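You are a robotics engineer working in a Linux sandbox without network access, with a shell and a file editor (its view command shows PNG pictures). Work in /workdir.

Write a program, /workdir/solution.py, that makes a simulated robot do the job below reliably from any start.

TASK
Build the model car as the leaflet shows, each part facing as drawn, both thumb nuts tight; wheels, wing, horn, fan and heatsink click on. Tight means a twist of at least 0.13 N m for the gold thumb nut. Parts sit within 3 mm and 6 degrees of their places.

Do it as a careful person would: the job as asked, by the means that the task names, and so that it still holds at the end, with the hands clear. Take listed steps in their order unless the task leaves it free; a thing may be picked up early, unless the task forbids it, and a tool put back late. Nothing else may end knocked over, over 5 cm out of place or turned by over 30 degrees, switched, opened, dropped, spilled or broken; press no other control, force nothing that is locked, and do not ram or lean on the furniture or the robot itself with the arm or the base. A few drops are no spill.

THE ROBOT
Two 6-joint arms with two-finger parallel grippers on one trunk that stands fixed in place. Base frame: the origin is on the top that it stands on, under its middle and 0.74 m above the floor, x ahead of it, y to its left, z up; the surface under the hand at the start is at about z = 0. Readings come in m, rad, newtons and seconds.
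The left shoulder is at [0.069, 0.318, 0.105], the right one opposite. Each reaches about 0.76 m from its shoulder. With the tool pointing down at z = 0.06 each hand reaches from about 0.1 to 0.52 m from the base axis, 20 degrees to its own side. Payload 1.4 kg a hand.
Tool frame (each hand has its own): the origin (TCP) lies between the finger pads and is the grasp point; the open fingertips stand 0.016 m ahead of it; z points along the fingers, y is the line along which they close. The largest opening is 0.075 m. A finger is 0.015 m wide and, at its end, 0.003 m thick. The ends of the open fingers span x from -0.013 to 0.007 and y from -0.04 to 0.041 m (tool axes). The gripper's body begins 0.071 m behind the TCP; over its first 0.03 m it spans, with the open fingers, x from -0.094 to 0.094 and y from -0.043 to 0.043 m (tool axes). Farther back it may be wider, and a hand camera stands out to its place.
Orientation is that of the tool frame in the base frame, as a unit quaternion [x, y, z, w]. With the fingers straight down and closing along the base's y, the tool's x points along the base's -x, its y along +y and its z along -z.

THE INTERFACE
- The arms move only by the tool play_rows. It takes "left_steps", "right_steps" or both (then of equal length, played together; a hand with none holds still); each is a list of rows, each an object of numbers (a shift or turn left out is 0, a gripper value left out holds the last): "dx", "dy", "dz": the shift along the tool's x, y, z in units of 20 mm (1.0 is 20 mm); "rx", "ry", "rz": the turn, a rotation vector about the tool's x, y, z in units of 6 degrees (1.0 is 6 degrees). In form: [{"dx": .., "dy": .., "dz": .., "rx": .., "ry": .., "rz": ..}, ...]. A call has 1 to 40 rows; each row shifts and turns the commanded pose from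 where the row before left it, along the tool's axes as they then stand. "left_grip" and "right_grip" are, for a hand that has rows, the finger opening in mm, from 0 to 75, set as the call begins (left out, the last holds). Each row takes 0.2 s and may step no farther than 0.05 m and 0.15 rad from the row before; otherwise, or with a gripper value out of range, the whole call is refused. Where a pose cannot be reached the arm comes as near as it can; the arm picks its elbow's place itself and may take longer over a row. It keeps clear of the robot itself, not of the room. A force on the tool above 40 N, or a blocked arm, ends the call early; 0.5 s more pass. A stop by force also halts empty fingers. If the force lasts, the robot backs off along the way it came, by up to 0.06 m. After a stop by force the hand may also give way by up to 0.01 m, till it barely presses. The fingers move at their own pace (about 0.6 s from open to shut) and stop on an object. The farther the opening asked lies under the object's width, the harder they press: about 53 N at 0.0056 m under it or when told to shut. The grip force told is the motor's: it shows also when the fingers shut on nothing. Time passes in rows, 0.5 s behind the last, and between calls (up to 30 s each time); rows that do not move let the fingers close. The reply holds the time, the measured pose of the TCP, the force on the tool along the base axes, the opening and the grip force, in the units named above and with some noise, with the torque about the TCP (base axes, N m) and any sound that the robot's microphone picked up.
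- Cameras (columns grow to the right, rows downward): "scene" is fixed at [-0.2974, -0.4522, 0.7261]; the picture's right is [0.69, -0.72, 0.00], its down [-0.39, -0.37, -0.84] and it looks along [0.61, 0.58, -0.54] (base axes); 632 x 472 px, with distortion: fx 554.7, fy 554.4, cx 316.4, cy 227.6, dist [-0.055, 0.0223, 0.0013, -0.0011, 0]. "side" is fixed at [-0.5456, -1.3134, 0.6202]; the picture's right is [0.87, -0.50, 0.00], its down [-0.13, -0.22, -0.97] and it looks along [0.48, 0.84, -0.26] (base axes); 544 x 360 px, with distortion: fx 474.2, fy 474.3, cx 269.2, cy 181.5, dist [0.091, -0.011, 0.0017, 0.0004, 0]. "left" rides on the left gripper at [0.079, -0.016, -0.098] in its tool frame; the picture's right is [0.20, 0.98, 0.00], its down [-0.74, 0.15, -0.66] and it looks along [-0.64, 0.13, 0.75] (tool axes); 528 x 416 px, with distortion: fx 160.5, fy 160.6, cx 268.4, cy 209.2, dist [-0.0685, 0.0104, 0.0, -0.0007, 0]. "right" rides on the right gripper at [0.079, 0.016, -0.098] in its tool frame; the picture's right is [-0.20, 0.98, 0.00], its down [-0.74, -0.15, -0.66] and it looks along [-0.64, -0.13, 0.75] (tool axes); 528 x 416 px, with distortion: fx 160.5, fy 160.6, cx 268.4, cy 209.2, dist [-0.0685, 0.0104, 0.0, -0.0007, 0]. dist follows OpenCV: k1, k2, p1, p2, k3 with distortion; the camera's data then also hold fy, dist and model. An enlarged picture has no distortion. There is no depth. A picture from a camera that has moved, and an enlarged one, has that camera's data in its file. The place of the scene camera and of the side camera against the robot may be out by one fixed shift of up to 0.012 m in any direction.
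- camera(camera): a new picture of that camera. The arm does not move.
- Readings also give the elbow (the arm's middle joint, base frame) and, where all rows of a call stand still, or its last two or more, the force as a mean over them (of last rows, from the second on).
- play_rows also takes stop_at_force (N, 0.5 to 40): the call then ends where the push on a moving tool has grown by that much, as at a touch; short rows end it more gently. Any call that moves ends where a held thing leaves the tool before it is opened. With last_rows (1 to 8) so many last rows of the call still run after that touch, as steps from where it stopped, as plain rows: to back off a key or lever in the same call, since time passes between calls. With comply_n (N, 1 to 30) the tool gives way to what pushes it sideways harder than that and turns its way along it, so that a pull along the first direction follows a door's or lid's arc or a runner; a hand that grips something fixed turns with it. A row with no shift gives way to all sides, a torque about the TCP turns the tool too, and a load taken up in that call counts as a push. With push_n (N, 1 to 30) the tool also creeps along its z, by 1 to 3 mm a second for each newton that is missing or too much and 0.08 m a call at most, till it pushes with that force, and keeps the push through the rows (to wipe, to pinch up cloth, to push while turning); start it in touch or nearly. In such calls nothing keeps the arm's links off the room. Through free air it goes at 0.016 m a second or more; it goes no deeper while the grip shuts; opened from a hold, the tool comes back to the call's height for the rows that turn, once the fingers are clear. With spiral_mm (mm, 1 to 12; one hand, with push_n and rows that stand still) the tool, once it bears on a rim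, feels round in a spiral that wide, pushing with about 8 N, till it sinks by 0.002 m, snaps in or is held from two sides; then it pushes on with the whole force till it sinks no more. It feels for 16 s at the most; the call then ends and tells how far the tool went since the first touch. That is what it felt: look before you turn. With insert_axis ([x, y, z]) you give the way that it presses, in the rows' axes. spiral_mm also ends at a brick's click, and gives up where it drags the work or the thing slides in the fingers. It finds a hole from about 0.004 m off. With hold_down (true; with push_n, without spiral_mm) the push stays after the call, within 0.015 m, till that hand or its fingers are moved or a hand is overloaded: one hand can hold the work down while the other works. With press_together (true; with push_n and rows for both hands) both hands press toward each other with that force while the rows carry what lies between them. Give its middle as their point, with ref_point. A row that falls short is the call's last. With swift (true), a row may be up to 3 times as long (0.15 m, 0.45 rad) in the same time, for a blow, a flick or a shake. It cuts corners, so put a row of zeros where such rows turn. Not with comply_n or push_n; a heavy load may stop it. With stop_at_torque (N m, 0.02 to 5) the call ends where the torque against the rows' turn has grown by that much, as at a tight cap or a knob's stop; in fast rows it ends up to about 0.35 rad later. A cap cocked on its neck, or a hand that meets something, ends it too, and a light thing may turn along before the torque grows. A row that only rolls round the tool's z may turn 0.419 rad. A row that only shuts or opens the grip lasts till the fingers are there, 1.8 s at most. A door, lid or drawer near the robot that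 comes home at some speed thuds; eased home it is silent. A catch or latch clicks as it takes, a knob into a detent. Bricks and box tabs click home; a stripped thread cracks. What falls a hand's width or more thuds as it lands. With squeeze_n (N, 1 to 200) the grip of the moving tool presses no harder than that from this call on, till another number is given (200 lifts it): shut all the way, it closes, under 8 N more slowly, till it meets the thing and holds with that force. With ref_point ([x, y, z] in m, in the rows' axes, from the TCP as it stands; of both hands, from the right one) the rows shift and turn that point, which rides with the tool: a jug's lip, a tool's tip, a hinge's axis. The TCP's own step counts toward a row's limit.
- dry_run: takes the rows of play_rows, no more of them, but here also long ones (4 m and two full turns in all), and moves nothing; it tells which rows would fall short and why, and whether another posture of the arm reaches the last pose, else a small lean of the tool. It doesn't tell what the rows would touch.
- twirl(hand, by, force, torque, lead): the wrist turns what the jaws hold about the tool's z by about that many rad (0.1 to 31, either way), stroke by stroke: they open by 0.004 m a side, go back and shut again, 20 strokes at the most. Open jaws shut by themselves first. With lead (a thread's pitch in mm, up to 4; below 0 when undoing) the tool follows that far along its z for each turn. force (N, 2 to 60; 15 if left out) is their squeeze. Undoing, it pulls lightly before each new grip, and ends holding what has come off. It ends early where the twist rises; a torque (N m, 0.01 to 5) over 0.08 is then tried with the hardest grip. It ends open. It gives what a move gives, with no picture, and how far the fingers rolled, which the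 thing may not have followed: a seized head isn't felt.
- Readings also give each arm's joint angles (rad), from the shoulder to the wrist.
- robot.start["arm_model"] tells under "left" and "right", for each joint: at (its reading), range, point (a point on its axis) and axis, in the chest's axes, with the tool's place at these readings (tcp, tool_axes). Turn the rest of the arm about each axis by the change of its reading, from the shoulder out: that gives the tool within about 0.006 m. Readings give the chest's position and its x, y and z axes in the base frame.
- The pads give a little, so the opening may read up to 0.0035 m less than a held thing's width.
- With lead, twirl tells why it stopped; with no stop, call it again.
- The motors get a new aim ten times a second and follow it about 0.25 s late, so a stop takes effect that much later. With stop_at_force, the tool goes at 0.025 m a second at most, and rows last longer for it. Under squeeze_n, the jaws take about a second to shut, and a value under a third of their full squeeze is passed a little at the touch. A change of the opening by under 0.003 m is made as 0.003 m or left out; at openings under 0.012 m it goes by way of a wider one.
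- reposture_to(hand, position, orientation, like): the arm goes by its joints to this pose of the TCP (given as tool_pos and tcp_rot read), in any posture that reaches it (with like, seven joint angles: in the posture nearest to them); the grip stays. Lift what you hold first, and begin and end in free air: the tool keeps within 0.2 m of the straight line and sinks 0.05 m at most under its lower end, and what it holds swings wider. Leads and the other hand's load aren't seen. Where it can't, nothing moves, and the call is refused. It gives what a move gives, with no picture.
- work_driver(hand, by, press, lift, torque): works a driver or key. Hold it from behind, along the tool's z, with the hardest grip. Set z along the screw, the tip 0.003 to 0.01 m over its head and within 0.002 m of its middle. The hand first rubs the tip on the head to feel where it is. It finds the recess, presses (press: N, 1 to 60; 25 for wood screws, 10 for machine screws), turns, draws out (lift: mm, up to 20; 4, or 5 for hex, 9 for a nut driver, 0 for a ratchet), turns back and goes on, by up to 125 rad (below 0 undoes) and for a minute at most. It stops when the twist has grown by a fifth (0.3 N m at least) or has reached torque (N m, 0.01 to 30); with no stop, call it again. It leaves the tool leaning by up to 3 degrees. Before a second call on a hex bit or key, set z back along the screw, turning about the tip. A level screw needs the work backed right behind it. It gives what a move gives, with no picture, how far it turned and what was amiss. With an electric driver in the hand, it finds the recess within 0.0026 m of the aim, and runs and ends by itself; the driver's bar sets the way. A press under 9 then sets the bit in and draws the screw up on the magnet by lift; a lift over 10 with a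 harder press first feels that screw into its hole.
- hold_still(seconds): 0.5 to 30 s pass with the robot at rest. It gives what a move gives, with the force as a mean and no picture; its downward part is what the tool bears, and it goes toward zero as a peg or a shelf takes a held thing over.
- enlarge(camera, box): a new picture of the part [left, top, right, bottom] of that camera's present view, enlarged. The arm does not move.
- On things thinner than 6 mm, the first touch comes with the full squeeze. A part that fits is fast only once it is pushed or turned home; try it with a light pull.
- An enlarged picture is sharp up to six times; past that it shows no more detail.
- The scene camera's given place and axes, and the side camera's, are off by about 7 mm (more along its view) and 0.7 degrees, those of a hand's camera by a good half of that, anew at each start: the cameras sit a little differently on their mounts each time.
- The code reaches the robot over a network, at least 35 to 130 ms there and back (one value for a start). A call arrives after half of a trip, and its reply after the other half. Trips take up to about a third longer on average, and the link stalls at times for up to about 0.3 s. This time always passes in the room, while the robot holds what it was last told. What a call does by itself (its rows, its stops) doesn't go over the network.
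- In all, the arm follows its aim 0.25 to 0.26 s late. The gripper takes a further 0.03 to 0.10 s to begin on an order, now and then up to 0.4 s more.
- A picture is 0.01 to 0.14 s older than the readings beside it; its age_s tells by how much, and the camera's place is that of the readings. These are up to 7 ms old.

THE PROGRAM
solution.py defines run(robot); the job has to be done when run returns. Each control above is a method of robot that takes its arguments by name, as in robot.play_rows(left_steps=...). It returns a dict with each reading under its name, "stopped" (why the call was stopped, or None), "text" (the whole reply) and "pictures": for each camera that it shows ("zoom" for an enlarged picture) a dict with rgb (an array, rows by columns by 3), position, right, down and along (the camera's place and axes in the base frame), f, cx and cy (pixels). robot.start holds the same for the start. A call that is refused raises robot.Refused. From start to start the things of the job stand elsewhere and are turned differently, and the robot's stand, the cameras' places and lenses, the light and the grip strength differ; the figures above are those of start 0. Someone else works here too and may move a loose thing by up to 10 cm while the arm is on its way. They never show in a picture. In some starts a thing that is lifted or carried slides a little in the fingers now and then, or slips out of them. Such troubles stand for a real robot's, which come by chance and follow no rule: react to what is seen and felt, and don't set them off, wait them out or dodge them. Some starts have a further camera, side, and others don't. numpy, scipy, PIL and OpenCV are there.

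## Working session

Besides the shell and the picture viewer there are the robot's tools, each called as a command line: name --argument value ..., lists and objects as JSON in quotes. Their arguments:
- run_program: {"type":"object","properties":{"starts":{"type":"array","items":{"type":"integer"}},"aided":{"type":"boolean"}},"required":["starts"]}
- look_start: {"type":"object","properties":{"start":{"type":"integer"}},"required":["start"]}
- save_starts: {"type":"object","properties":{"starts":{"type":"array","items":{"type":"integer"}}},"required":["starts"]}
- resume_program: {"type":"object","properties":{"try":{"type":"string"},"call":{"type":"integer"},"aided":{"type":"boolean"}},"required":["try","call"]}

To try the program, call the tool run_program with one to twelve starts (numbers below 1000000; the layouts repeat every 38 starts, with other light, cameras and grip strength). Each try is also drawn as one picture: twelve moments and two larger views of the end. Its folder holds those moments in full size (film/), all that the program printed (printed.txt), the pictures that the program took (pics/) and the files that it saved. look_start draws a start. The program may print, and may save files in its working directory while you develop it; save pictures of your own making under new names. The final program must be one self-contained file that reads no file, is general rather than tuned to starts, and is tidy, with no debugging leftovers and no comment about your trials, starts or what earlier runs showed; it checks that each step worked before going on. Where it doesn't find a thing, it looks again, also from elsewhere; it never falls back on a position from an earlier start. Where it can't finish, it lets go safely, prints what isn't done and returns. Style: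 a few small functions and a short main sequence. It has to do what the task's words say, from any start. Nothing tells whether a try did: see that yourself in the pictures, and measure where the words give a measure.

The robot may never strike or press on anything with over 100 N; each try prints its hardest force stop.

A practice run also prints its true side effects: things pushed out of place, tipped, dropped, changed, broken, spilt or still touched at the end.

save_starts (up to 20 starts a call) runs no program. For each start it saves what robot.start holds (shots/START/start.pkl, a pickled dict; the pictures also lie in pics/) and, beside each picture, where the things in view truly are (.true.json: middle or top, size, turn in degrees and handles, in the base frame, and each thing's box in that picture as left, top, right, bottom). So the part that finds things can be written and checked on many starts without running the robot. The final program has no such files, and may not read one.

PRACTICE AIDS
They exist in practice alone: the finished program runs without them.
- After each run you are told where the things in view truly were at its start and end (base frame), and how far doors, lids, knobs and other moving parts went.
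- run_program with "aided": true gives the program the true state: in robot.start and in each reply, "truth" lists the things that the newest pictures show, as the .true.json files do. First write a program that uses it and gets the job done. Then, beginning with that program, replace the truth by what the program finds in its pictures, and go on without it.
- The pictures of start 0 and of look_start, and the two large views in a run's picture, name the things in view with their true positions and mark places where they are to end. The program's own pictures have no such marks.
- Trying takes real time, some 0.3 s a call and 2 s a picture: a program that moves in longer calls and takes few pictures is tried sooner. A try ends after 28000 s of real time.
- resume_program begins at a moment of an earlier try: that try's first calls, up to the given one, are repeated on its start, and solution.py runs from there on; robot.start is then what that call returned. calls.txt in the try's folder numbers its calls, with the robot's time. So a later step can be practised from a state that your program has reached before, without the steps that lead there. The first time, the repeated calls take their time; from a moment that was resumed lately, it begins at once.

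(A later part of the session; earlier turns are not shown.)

View /tmp/a.png

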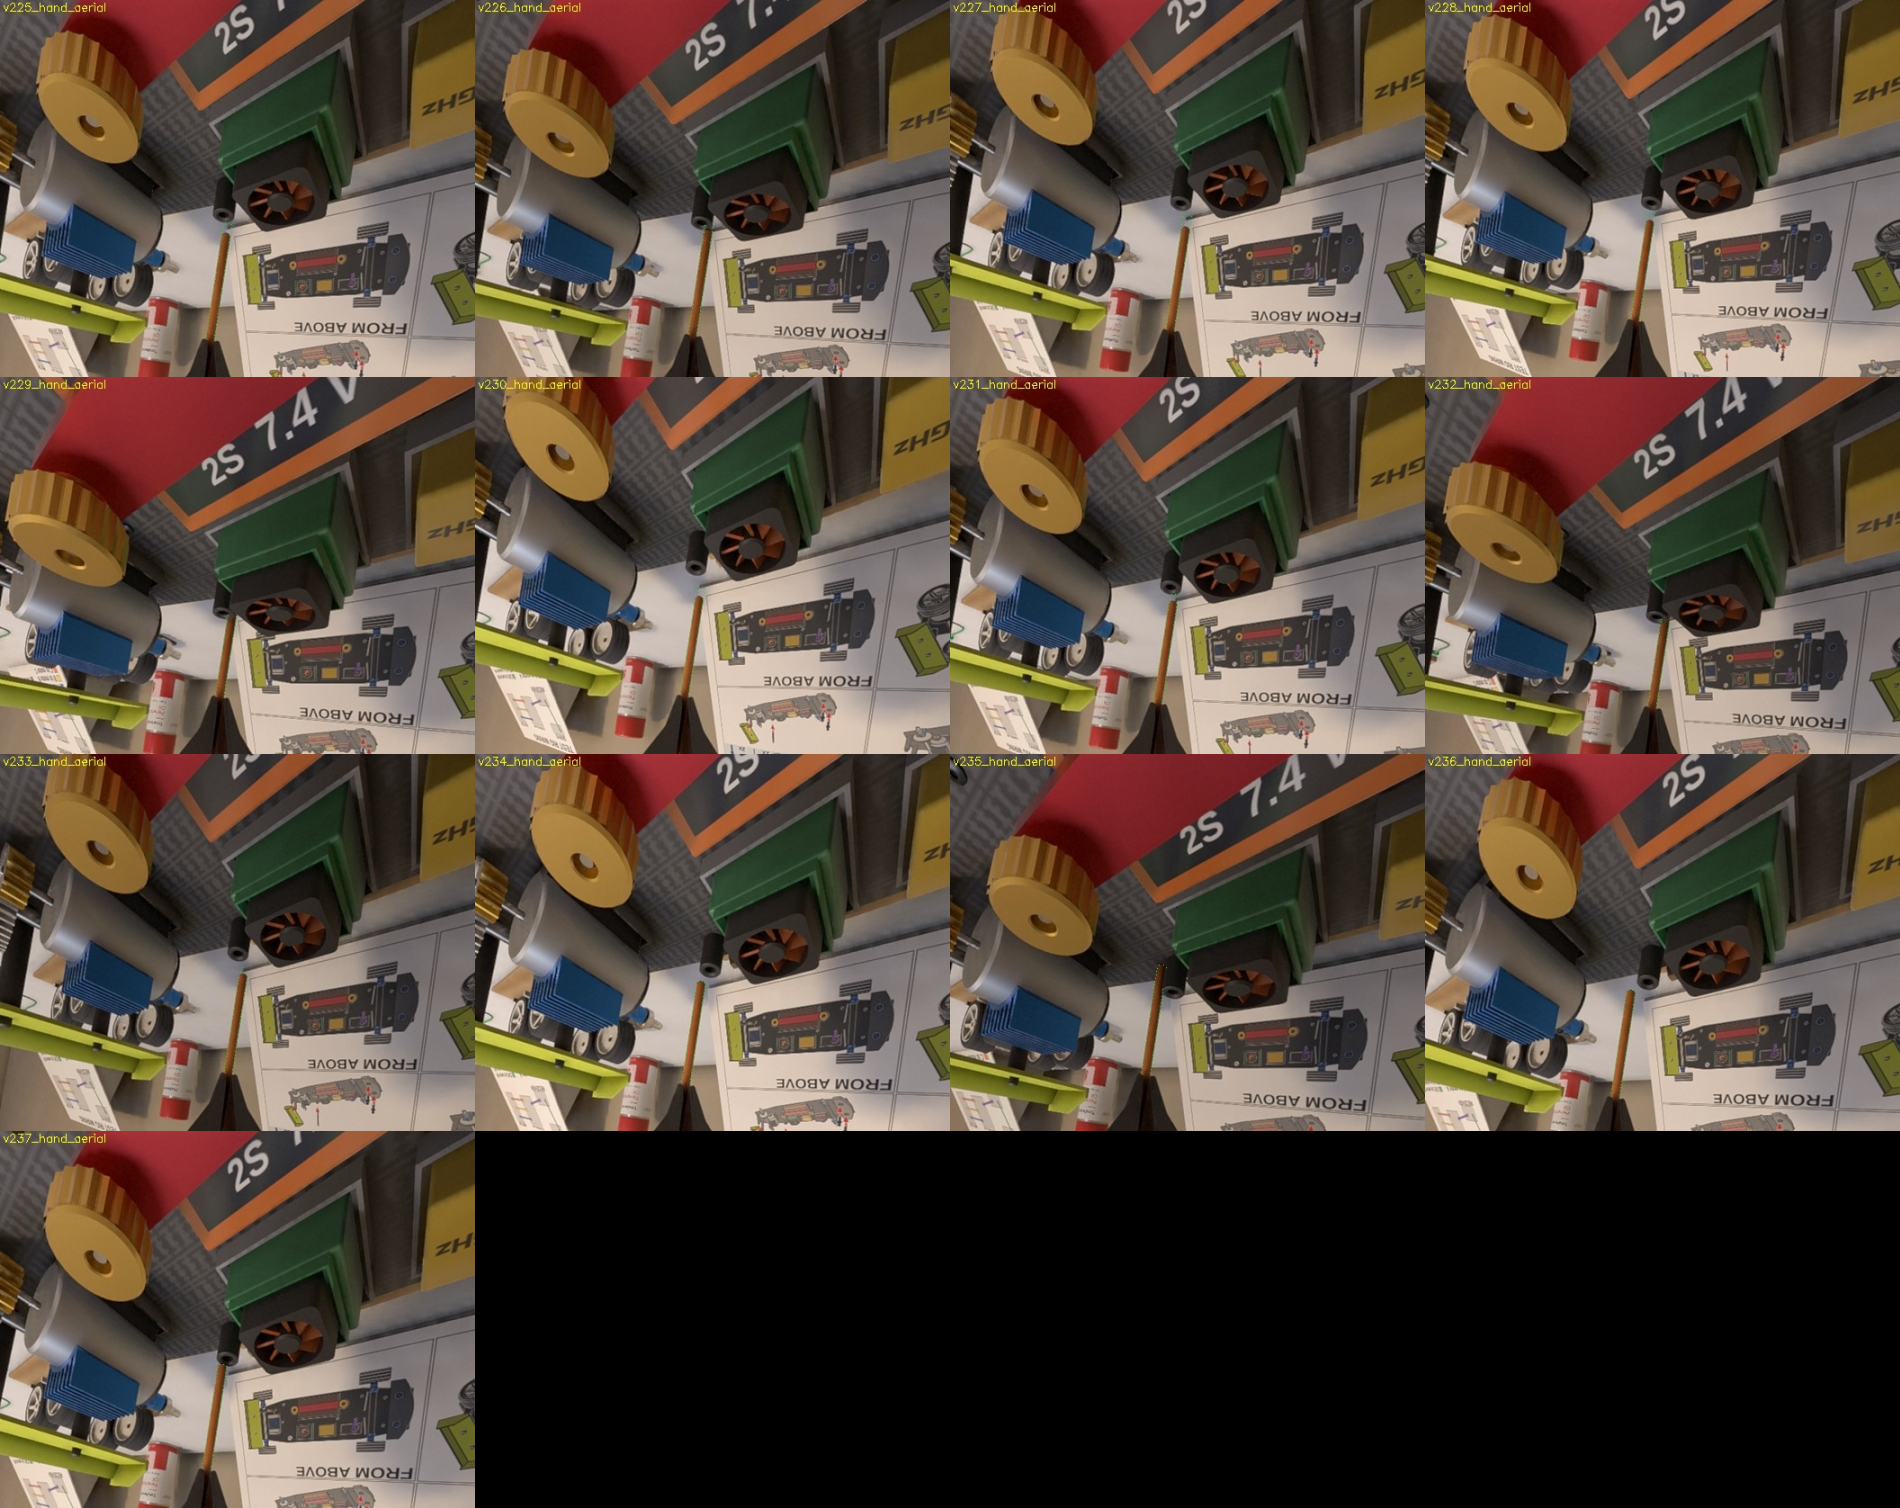

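```bash
cd /workdir/runs/054_start259; python3 - <<'E'
import cv2,numpy as np,glob
ims=[]
for n in (225,226,228,229,231,232,237,238):
    im=cv2.imread(glob.glob(f'v{n}_*.jpg')[0]); h,w=im.shape[:2]
    ims.append(cv2.resize(im[h//2-30:h//2+70,w//2-60:w//2+40],None,fx=4,fy=4,interpolation=cv2.INTER_CUBIC))
cv2.imwrite('/tmp/a.png',np.vstack([np.hstack(ims[:4]),np.hstack(ims[4:])]))
E
cd /workdir; grep -h "felt\|pushed" runs/05[34]_*/log.txt | grep -A1 "felt" | grep -v "^--" | sed 's/  */ /g; s/\[ /[/g; s/ t[0-9]* c[0-9]*\]/]/' | awk '/felt/{f=$0; next} {print f, $0}' | awk '{print}' | cut -c1-130 | awk 'NR%2==0' | head -50
```

```text
[1216] felt [3.42 2.96 17.62] further 2.95 ray [0.65 -0.53 -0.55] [1235] pushed [0.57 0.53 1.25 0.12 0.65 0.11]
[1331] felt [0.75 3.44 14.71] further 0.84 ray [0.53 -0.06 -0.84] [1346] pushed [0.64 -0.07 0.06 0. 0.75 0.01]
[1026] felt [1.87 4.23 17.7 ] further 2.52 ray [0.73 -0.12 -0.67] [1044] pushed [0.67 -0.02 -2.21 -0.34 1.25 0.14]
[1131] felt [0.78 3.71 15.08] further 1.45 ray [0.62 0.24 -0.75] [1146] pushed [1.42 0.15 1.21 -0.07 0.68 0.08]
[1240] felt [0.25 3.76 17.05] further 1.36 ray [0.63 -0.05 -0.77] [1253] pushed [0.8 -0.45 4.46 -0.86 -0.2 0.04]
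[1319] felt [0.99 3.41 12.94] further -1.51 ray [0.56 0.44 -0.7 ] [1334] pushed [1.82 0.59 1.32 0. 0.4 -0.26]
[1408] felt [0.42 4.13 11.4 ] further -3.75 ray [0.43 0.58 -0.69] [1420] pushed [0.94 0.35 3.75 0.06 0.54 0.03]
[661] felt [-4.13 1.91 3.86] further -0.26 ray [0.83 0.12 -0.54] [677] pushed [0.12 0.31 3.59 0.16 -0.26 0.15]
[758] felt [-4.3 1.76 3.97] further -0.05 ray [0.83 0.12 -0.54] [770] pushed [-0.38 -0.03 3.28 0.09 -0.06 0.09]
[1472] felt [0.35 4.02 15.97] further -0.04 ray [0.5 -0.35 -0.79] [1485] pushed [-1.23 -0.37 0.77 -0.54 1.84 -0.4 ]
[1580] felt [0.41 3.55 15.4 ] further 1.87 ray [0.39 0.54 -0.75] [1598] pushed [0.92 0.4 0.69 0.14 1.1 0.05]
[1301] felt [2.92 4.03 17.86] further 2.86 ray [0.75 -0.11 -0.65] [1324] pushed [0.72 0.34 2.86 -0.27 1.03 0.45]
[1421] felt [-0.22 4.71 15.43] further 1.94 ray [0.62 0.26 -0.74] [1436] pushed [1.61 0.6 1.92 -0.05 0.8 0.07]
[1857] felt [0.35 4.64 14.71] further 0.96 ray [0.62 0.27 -0.74] [1875] pushed [1.5 0.04 -0.61 -0.08 0.28 -0.07]
[562] felt [0.94 3.56 5.19] further -1.42 ray [0.81 0.14 -0.57] [574] pushed [0.66 -0.22 1.01 0.01 -0.2 -0.17]
[1466] felt [4.22 3.13 15.07] further -2.5 ray [0.74 -0.57 -0.37] [1484] pushed [2.79 0.54 4.94 0.06 0.06 -0.01]
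[1584] felt [-0.22 3.29 14.08] further 0.1 ray [0.52 -0.18 -0.83] [1596] pushed [0.04 0.28 1.2 0.06 0.91 0.1 ]
[1434] felt [1.36 4.25 13.31] further -5.3 ray [0.66 -0.55 -0.51] [1458] pushed [-1.21 4.6 -0.13 0.55 0.83 0.58]
[1999] felt [-1.24 3.9 15.36] further 1.85 ray [0.62 -0.27 -0.73] [2013] pushed [1.28 0.39 -1.19 -0.04 0.72 -0.05]
[657] felt [-0.37 3.64 3.41] further -3.12 ray [0.55 0.1 -0.83] [670] pushed [-0.07 -0.16 1.18 0.15 0.16 0.22]
[1324] felt [0.54 3.83 16.63] further 0.97 ray [0.75 0.09 -0.65] [1336] pushed [1.14 -0.31 5.07 -0.24 0.96 0.2 ]
[1439] felt [5.15 3.4 15.6 ] further 2.63 ray [0.49 0.62 -0.61] [1454] pushed [3.16 0.32 3.18 0.01 -0.29 0.14]
[1381] felt [4.98 2.97 18.55] further 4.91 ray [0.67 -0.53 -0.52] [1399] pushed [2.03 0.56 1.89 0.23 1.04 0.31]
[1492] felt [4.56 4.15 14.19] further 0.29 ray [0.68 -0.28 -0.68] [1509] pushed [1.39 0.23 2.14 -0.15 -0.11 -0.03]
[1374] felt [3.38 3.21 17.27] further 1.83 ray [0.72 -0.09 -0.69] [1389] pushed [0.24 0. 2.38 -0.11 1.79 0.27]
[1479] felt [0.07 3.76 15.07] further 1.39 ray [0.59 0.25 -0.77] [1494] pushed [1.1 0.18 2.42 0. 0.85 -0.06]
[1815] felt [2.86 4.71 17.13] further 1.68 ray [0.69 -0.28 -0.67] [1831] pushed [0.31 -0.2 -0.09 -0.13 1.56 0.28]
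[1925] felt [-0.15 4. 15.17] further 1.39 ray [0.54 0.09 -0.84] [1937] pushed [0.83 0.02 1.96 -0.09 0.37 -0.15]
```

View /tmp/a.png

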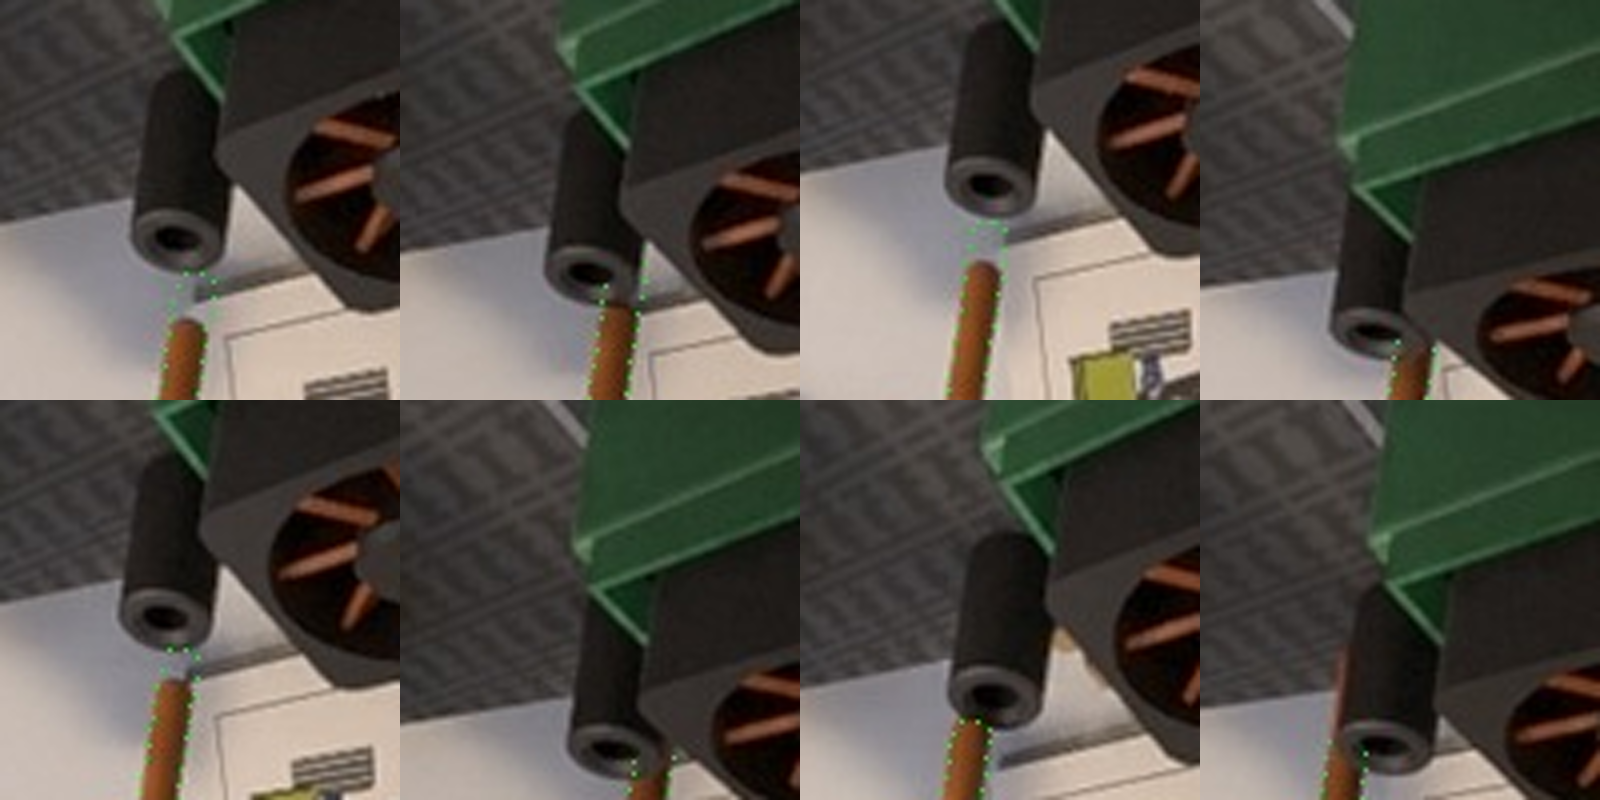

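```bash
cd /workdir; grep -n "TROUBLE\|NOTE" runs/054_start257/log.txt | cut -c1-150 | head -14; N=45 W=170 dev/at 054_start257 150 260
```

```text
215:[323 t506 c154]   NOTE left stopped in row 35 (left hand): the force on the tool passed its limit at 40 N (the readings are from after the stop); 
216:[323 t506 c154] TROUBLE the left arm was stopped on its way 
220:[329 t512 c155] TROUBLE the servo is not where it was 
293:[440 t691 c211]   NOTE left stopped in row 14 (left hand): the force on the tool passed its limit at 40 N (the readings are from after the stop); 
330:[493 t789 c244] TROUBLE the servo is not where it was 
451:[672 t1071 c337] TROUBLE the servo is not where it was 
458:[681 t1087 c341] TROUBLE the servo is not where it was 
549:[810 t1268 c402] TROUBLE something is in the way of the left hand 
556:[819 t1278 c406] TROUBLE something is in the way of the left hand 
563:[828 t1288 c409] TROUBLE something is in the way of the left hand 
570:[837 t1298 c413] TROUBLE something is in the way of the left hand 
577:[846 t1308 c416] TROUBLE something is in the way of the left hand 
584:[856 t1319 c419] TROUBLE something is in the way of the left hand 
591:[865 t1330 c423] TROUBLE something is in the way of the left hand 
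[187] peek 1 left [-249.67 269.68 68. ] speed controller 0.53 [4.61 169.03 0.58 0.22 -0.06 63.36]
[187] peek 1 left [-249.67 269.68 68. ] thumb nut 0.0 [67.57 172.85 -0.19 0.07 0.09 -1.58]
[190] peek -1 left [-142.37 -100.59 45.96] thumb nut 0.0 
[232] stroke speed controller left 43.66 push [77.27 20.71 0. ] entry [-20.71 77.27 0. ] grasp [0. 2.2 16. ] axis [-0.26 0.97 0. ] hand [-0. 0. -1.]
[232] stroke speed controller left 36.72 push [-115.91 -31.06 0. ] entry [-20.71 77.27 0. ] grasp [0. 2.2 16. ] axis [-0.26 0.97 0. ] hand [-0. 0. -1.]
[232] stroke speed controller left 38.92 push [0. 60. 0.] entry [-111.26 44.95 0. ] grasp [0. 56.55 16.17] axis [-0.93 0.37 0. ] hand [0.19 -0.08 -0.98]
[232] stroke speed controller left 44.81 push [100. 0. 0.] entry [-29.97 74.17 0. ] grasp [0. 60.85 15.26] axis [-0.37 0.93 0. ] hand [0.08 -0.19 -0.98]
[232] dislodge speed controller inf 43.66 None
[239] look strap [0.77 0.77] [-0.84 -0.66 0.13 -0.03 0.18 0. ] at [-144.16 0.66 10.13 0.29 0.05 -180. ]
[243] look strap [0.74 0.73] [-0.21 0.03 -0.71 -0.05 0.17 0.11] at [-143.95 0.63 9.42 0.55 0.12 -179.89]
[246] gripped 16.1 of 17.0 opening 41.0 [-0.05 0.52 -1.19]
[248] in hand 0.81 [-0.01 -0.21 -0.11 -0.56 -0.12 0.42]
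[252] look speed controller [0.06 0.09 0.11] [-2.18 -4.74 -0.03 0.01 0.09 95.75] at [7.87 164.96 -0.03 -0.04 0.1 159.11]
[252] rake look [0. 0. 0.]
[253] rake 1 [-1.07 0.34 -0.86 -0.07 0.38 -0.05]
[256] rake 2 [-0.79 0.07 -0.93 -0.03 -0.05 0.14]
[258] rake 3 [-2.35 2. -0.99 -0.09 -0. -0.03]
```

```bash
cd /workdir; cat dev/src/80_plan.py
```

```text
# ---------------------------------------------------------------- choosing grasps

HARD = 14  # the cost from which a grasp is too tight to rely on
SKEWS = 0, -15, 15, -30, 30, -45, 45, 90
ELBOW_ROOM = Body(rod(0, 0, 160, -50, 50, "skip"))  # kept free round a part that is stuck
Hold = namedtuple("Hold", "arm pose grasp width skew steep way seated")  # one end of a move


def strain(q):
    """The cost of postures near the ends of the joints' ranges."""
    return 5 * np.exp((0.04 - np.minimum(q - LOWEST, HIGHEST - q)) / 0.06).sum(-1)


def hand_costs(arm, scene, tools, openings, way, wanted=True, backs=(0,)):
    """What it costs the hand to follow a way (shifts) from each of these poses, and to draw back so far; infinite where it can't."""
    costs, openings = np.where(wanted, np.zeros(tools.shape[:-2]), np.inf), np.broadcast_to(openings, tools.shape[:-2])
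    for offset, back in itertools.product(along(np.array(way, float), 12), backs):
        live = np.isfinite(costs)
        if not live.any():
            break
        q = arm.joints(shift(*offset) @ tools[live] @ shift(z=-back))
        cost, fine = np.full(len(q), np.inf), ~np.isnan(q[:, 0])
        if fine.any():
            room = arm.room(q[fine], scene, openings[live][fine])
            room = (room - np.where(np.arange(room.shape[1]) < arm.balls[:, 4].nonzero()[0].size, 0, 2)).min(1)
            cost[fine] = np.where(room > 0.5, 6 / (np.abs(room) + 0.3) + strain(q[fine]), np.inf)
        costs[live] = np.maximum(costs[live], cost)
    for tool in arm.shunned:
        far, turned = gap(tools, tool)
        costs += 25 * np.exp(-(far / 20) ** 2 - (turned / 20) ** 2)
    return costs


class Stop:
    """A pose of a part, and what each grasp costs there. The open hand comes and goes along its fingers, or if need be from
    above; the part leaves or arrives by the best of some ways (shifts from that pose)."""

    def __init__(self, cell, arm, part, pose, ways, slack, wanted=True):
        self.arm, self.part, self.pose, self.ways = arm, part, pose, [np.array(way, float) for way in ways]
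        scene, tools, openings = cell.scene(arm, part), pose @ part.folds[:, None] @ part.grasps, np.minimum(part.widths + slack, 75)
        empty = hand_costs(arm, scene, tools, openings, ways[0][:1], wanted, (0, 11, 22, 33) if slack else (0,))
        self.steep = np.isinf(empty) & (pose is part.pose and not part.racked)
        empty = np.minimum(empty, 4 + hand_costs(arm, scene, tools, openings, [0 * UP, 33 * UP], self.steep))
        self.table = np.array([np.maximum(empty, hand_costs(arm, scene, tools, part.widths, way, np.isfinite(empty))) + norm(way[1, :2]) / 40
                               for way in self.ways])
        if pose is part.seat:
            elbows = np.nan_to_num(arm.joints(shift(*self.ways[0][-1]) @ tools)[..., 2])
            self.table += 4 * np.exp((0.55 - elbows) / 0.2) + part.blind  # a stretched arm places things poorly
        self.costs = self.table.min((0, 1))

    def hold(self, number):
        part, (way, fold) = self.part, np.unravel_index(self.table[..., number].argmin(), self.table.shape[:2])
        return Hold(self.arm, self.pose @ part.folds[fold], part.grasps[number], part.widths[number], part.skews[number],
                    self.steep[fold, number], self.ways[way], self.pose is part.seat)


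def along(way, spacing):
    return np.concatenate([way[:1]] + [np.linspace(a, b, 2 + int(norm(b - a) / spacing))[1:] for a, b in zip(way, way[1:])])


def ways_out(cell, part):
    """The ways by which a part can be taken off the bench: straight up, or else first sideways."""
    scene, skin, ways = cell.scene(cell.arms[0], part)[1:], carry(part.pose, part.skin), []
    now = clearance(scene, skin, 0).min()

    def room(*leg):
        return clearance(scene, skin + along(np.array(leg), 5)[:, None], 0).min()

    if part.fastening == "pinch" and gap(part.pose, part.seat)[0] < part.entry + 5:
        return [[0 * UP, 24 * part.seat[:3, 2], 24 * part.seat[:3, 2] + 38 * UP]]
    if part.racked or room(0 * UP, 38 * UP) > min(4, now - 0.5):
        return [[0 * UP, 38 * UP]]
    for side in turn("z", rad(range(0, 360, 20)))[:, :3, 0]:
        for out in np.outer(range(10, 130, 10), side) + 2 * UP:
            if room(out - 10 * side, out) < min(2, now - 0.5):
                break
            if room(out, out + 38 * UP) > 6:
                ways.append([0 * UP, out, out + 38 * UP])
                break
    return sorted(ways, key=lambda way: norm(way[1]))[:9]


def cheapest(part, starts, ends):
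    """The best of all moves between these stops: its cost, and its two ends."""
    moves = [(start.costs + end.costs + part.awkward, start, end) for start in starts for end in ends if start.arm is end.arm]
    moves = [(costs.min(), start.hold(costs.argmin()), end.hold(costs.argmin())) for costs, start, end in moves]
    return min(moves, key=lambda move: move[0], default=(np.inf,))


def departures(cell, part):
    if part.pose[2, 3] < 6 and part.pose[2, 2] > 0.95 and not part.racked:
        part.pose = shift(*part.pose[:2, 3]) @ turn("z", np.arctan2(part.pose[1, 0], part.pose[0, 0]))
    ways = ways_out(cell, part)
    return [Stop(cell, arm, part, part.pose, ways, 8) for arm in cell.arms if ways]


def grasp_cost(cell, part):
    return min([(stop.costs + part.awkward).min() for stop in departures(cell, part)], default=np.inf)


def hemmed_in(cell, part):
    """Whether a part will be hard to get at, once the parts before it are on the car."""
    earlier = {other: other.pose for other in cell.parts[:cell.parts.index(part)]}
    for other in earlier:
        other.pose = other.seat
    cost = grasp_cost(cell, part)
    for other in earlier:
        other.pose = earlier[other]
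    return cost > HARD


def discomfort(cell, scene, skin):
    """How badly a thing would lie for the hands: too far off, too near an arm's foot, hemmed in, or under the deck."""
    reach = min(norm(skin.mean(0)[:2] - arm.base[:2, 3]) for arm in cell.arms)
    room = clearance(scene, np.r_[skin, skin * (1, 1, 0) + DECK * UP], 0, 45.0).min()
    return max(0, reach - 430, 220 - reach) / 4 + 45 - room - clearance([(UNDER_DECK, HERE)], skin, 0, 1.0).min() / 2


def outlets(cell, part, *without):
    """Straight pushes along the bench after which a part lies better; the best first, each with how badly it still lies."""
    scene, skin, found = cell.scene(cell.arms[0], part, *without)[1:], carry(part.pose, part.skin), []
    least, now = min(3, clearance(scene, skin, 0).min() - 0.5), discomfort(cell, scene, skin)
    for direction in turn("z", rad(np.arange(0, 360, 15)))[:, :3, 0]:
        best = now
        for push in np.outer(range(20, 141, 20), direction):
            if clearance(scene, np.r_[skin + push - 10 * direction, skin + push], 0).min() < least:
                break
            cost = discomfort(cell, scene, skin + push) + norm(push) / 20
            if cost < best - 3:
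                best = cost
                found.append((cost, push))
    return sorted(found, key=lambda outlet: outlet[0])


def stances():
    """Ways to hold the strap for a push along x: lying with an edge ahead, or as a paddle with a face or its end ahead.
    Each has a cost, a slant against the push, the strap's pose, and the way by which it can be slipped in."""
    for slant, side, beyond in itertools.product(rad([0, -22, 22]), (1, -1), (8, 16, 35)):
        yield 8 * abs(slant) + 60 / beyond, slant, shift(0, side * (69 - beyond), 4), (0, side, 0)
    for rise, lean, flip in itertools.product(rad([45, 60, 75, 90, 115, 140, 165, 180]), rad([0, -12, 12, -28, 28, -50, 50]), (0, np.pi)):
        pose = turn("x", lean) @ turn("y", -rise) @ turn("z", -np.pi / 2) @ turn("y", flip) @ shift(0, 60.5, -2)
        if rise < 2.5 or not lean:
            yield 7 + 4 * abs(rise - 1.7) + 4 * abs(lean), 0, shift(z=5.5 + 6 * np.sin(rise)) @ pose, (-1, 0, 0)


def stroke(scene, skin, strap, push, slant, stance, out, margin):
    """The strap's last pose in a stroke against a thing, and its way back from there; None if it would hit something else."""
    frame, blade = shift(*skin.mean(0)[:2]) @ turn("z", np.arctan2(push[1], push[0]) + slant), carry(stance, strap.skin)
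    behind = carry(inv(frame), skin)[:, 0].min() - blade[blade[:, 2] < skin[:, 2].max() + 3, 0].max() - 4 - margin / 1.5
    blade, end = carry(frame @ shift(behind), blade), push + 5 * unit(push)
    if any(clearance(scene, blade + along(np.array([end, 0 * end]), pace)[:, None], 0, 3.0).min() < 2 for pace in (200, 8)):
        return None
    for entry in np.outer([0, 40, 80, 120], frame[:3, :3] @ out):
        way = np.array([end, 0 * end, entry, entry + 45 * UP])
        if clearance(scene, blade + along(way[1:3], 8)[:, None], 0, 3.0).min() < 2:
            return None
        if clearance(scene, blade + along(way[2:], 8)[:, None], 0, 7.0).min() > margin:
            return shift(*end) @ frame @ shift(behind) @ stance, way - end


def plan_stroke(cell, part):
    """The best stroke of the strap against a part: its cost, the push, and the strap's move from where it lies."""
    strap, scene, skin = cell.strap, cell.scene(cell.arms[0], part, cell.strap)[1:], carry(part.pose, part.skin)
    starts, best = departures(cell, strap), (np.inf,)
    trials = [(cost + clumsy + 4 * (6 - margin), push, *stance, margin)
              for (cost, push), (clumsy, *stance), margin in itertools.product(outlets(cell, part, strap), stances(), (6, 2))]
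    for cost, push, *stance in sorted(trials, key=lambda trial: trial[0]):
        if cost + 8 > best[0]:
            break
        if found := stroke(scene, skin, strap, push, *stance):
            ends = [Stop(cell, start.arm, strap, found[0], found[1:], 0, np.isfinite(start.costs)) for start in starts]
            effort, *move = cheapest(strap, starts, ends)
            best = min(best, (cost + effort, push, *move), key=lambda entry: entry[0])
    if np.isfinite(best[0]): log("  stroke", part.name, best[2].arm.name, best[0], "push", best[1], "entry", best[3].way[2] - best[3].way[1], "grasp", best[2].grasp[:3, 3], "axis", best[3].pose[:3, 1], "hand", (best[3].pose @ best[3].grasp)[:3, 2])  #DEV
    return best


def fingertips(tilts, spins=(0,)):
    """Poses of the shut hand with the lowest corner of its fingertips at the origin; and how far each leans."""
    rolls, tilts, spins = (rad(np.ravel(grid)) for grid in np.meshgrid(np.arange(0, 360, 15), tilts, spins))
    turns = turn("z", rolls) @ turn("y", np.pi + tilts) @ turn("z", spins)
    corners = np.array([3, 0, 16]) - np.array([4, 2.9, 0]) * np.sign(turns[:, 2, :3].round(3))
    distinct = (tilts > 0) | (spins == 0)
    return (turns @ shift(*-corners.T))[distinct], tilts[distinct]


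def plan_drag(cell, part):
    """The best way to draw a part along under a fingertip: its cost, the push, the arm, and its first pose."""
    (tips, tilts), best = fingertips([0, 15, 30, 42, 54, 66], range(0, 360, 20)), (np.inf,)
    half, height = np.minimum(part.body.high, -part.body.low)[:2], 50 - cast([(part.body, HERE)], np.array([0, 2, 50]), -UP[None])[0][0]
    tools = shift(*part.pose[:2, 3], height + 2) @ tips
    for arm in cell.arms:
        scene = cell.scene(arm, part)
        live = np.isfinite(hand_costs(arm, scene, tools, 0, [(0, 0, 0), (0, 0, 20)]))
        for cost, push in outlets(cell, part):
            trail = -unit(push) * min(10, 1 / np.abs(unit(push) @ part.pose[:3, :2] / half).max() - 5)
            costs = cost + 12 * height / half.min() + 2 * tilts + hand_costs(arm, scene, shift(*trail) @ tools, 0, [push + 20 * UP, push, 0 * UP], live)
            best = min(best, (costs.min(), push, arm, shift(*trail) @ tools[costs.argmin()]), key=lambda entry: entry[0])
            if cost + 3 + 12 * height / half.min() > best[0]:
                break
    if np.isfinite(best[0]): log("  drag", part.name, best[2].name, best[0], "push", best[1], "z", best[3][:3, 2])  #DEV
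    return best


def plan(cell, part, aside):
    """The next move for a part: to its seat if its turn has come and that goes well with one grasp, or else to a better place."""
    starts = departures(cell, part)
    way = np.outer([part.drop, part.entry + 14], part.seat[:3, 2])
    ends = [Stop(cell, arm, part, part.seat, [way], 5, part.final) for arm in cell.arms]
    best = cheapest(part, starts, ends)
    ideal = min((end.costs + part.awkward).min() for end in ends)
    total, draw, taken = np.inf if aside else best[0], cell.random.normal, cell.scene(cell.arms[0], part)[1:]
    taken += [(ELBOW_ROOM, other.pose) for other in cell.parts if other.stuck and other is not part and not other.placed and other.pose is not None]
    log("  direct", part.name, best[0], "ideal", ideal, np.array([min((s.costs + part.awkward).min() for s in starts if s.arm is a) for a in cell.arms if starts]))  #DEV
    for attempt in range(900 * np.isfinite(ideal)):
        if total < ideal + 6 + attempt / 12 and (attempt == 0 or attempt > 25):
            break
        spot = cell.mounts @ shift(draw(280, 90), draw(cell.random.choice([-480, -230, 0, 0, 0, 230, 480]), 90))
        pose = spot @ turn("z", cell.random.uniform(0, 2 * np.pi)) @ shift(*-part.body.middle[:2])
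        if outside(spot[None, :3, 3], NEAR + 30, FAR - 50)[0] or clearance(taken, carry(pose, part.skin), 0, 30.0).min() < min(30, 40 - attempt / 30):
            continue
        stops = [Stop(cell, arm, part, pose, [[0 * UP, 30 * UP]], 14,
                      np.isfinite([stop.costs for stop in starts + ends if stop.arm is arm]).any(0)) for arm in cell.arms]
        move = cheapest(part, starts, stops)
        if move[0] / 2 + cheapest(part, stops, ends)[0] + 3 < total:
            total, best = move[0] / 2 + cheapest(part, stops, ends)[0] + 3, move
    if not np.isfinite(total):
        raise Impasse(f"no grasp takes the {part.name} to its seat")
    log("  plan", part.name, best[1].arm.name, "total", total, "seat" if best[2].seated else best[2].pose[:2, 3], "way", best[1].way[-1], "width", best[1].width, "tilt", np.degrees(np.arccos(-best[1].grasp[2, 2])), "skew", best[1].skew * 57.3, "cost", best[0])  #DEV
    return best[1:]


def sound_plan(cell, part, aside):
    """A move at both ends of which the robot's guard lets the hand be."""
    for _ in range(6):
        start, end = plan(cell, part, aside)
        cell.make_way(start.arm)
        barred = [hold.pose @ hold.grasp for hold in (start, end) if not hold.arm.allows(hold.pose @ hold.grasp)]
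        if not barred:
            return start, end
        log("  barred")  #DEV
        start.arm.shunned += barred
    raise Trouble(f"the hands can't get at the {part.name}")
```

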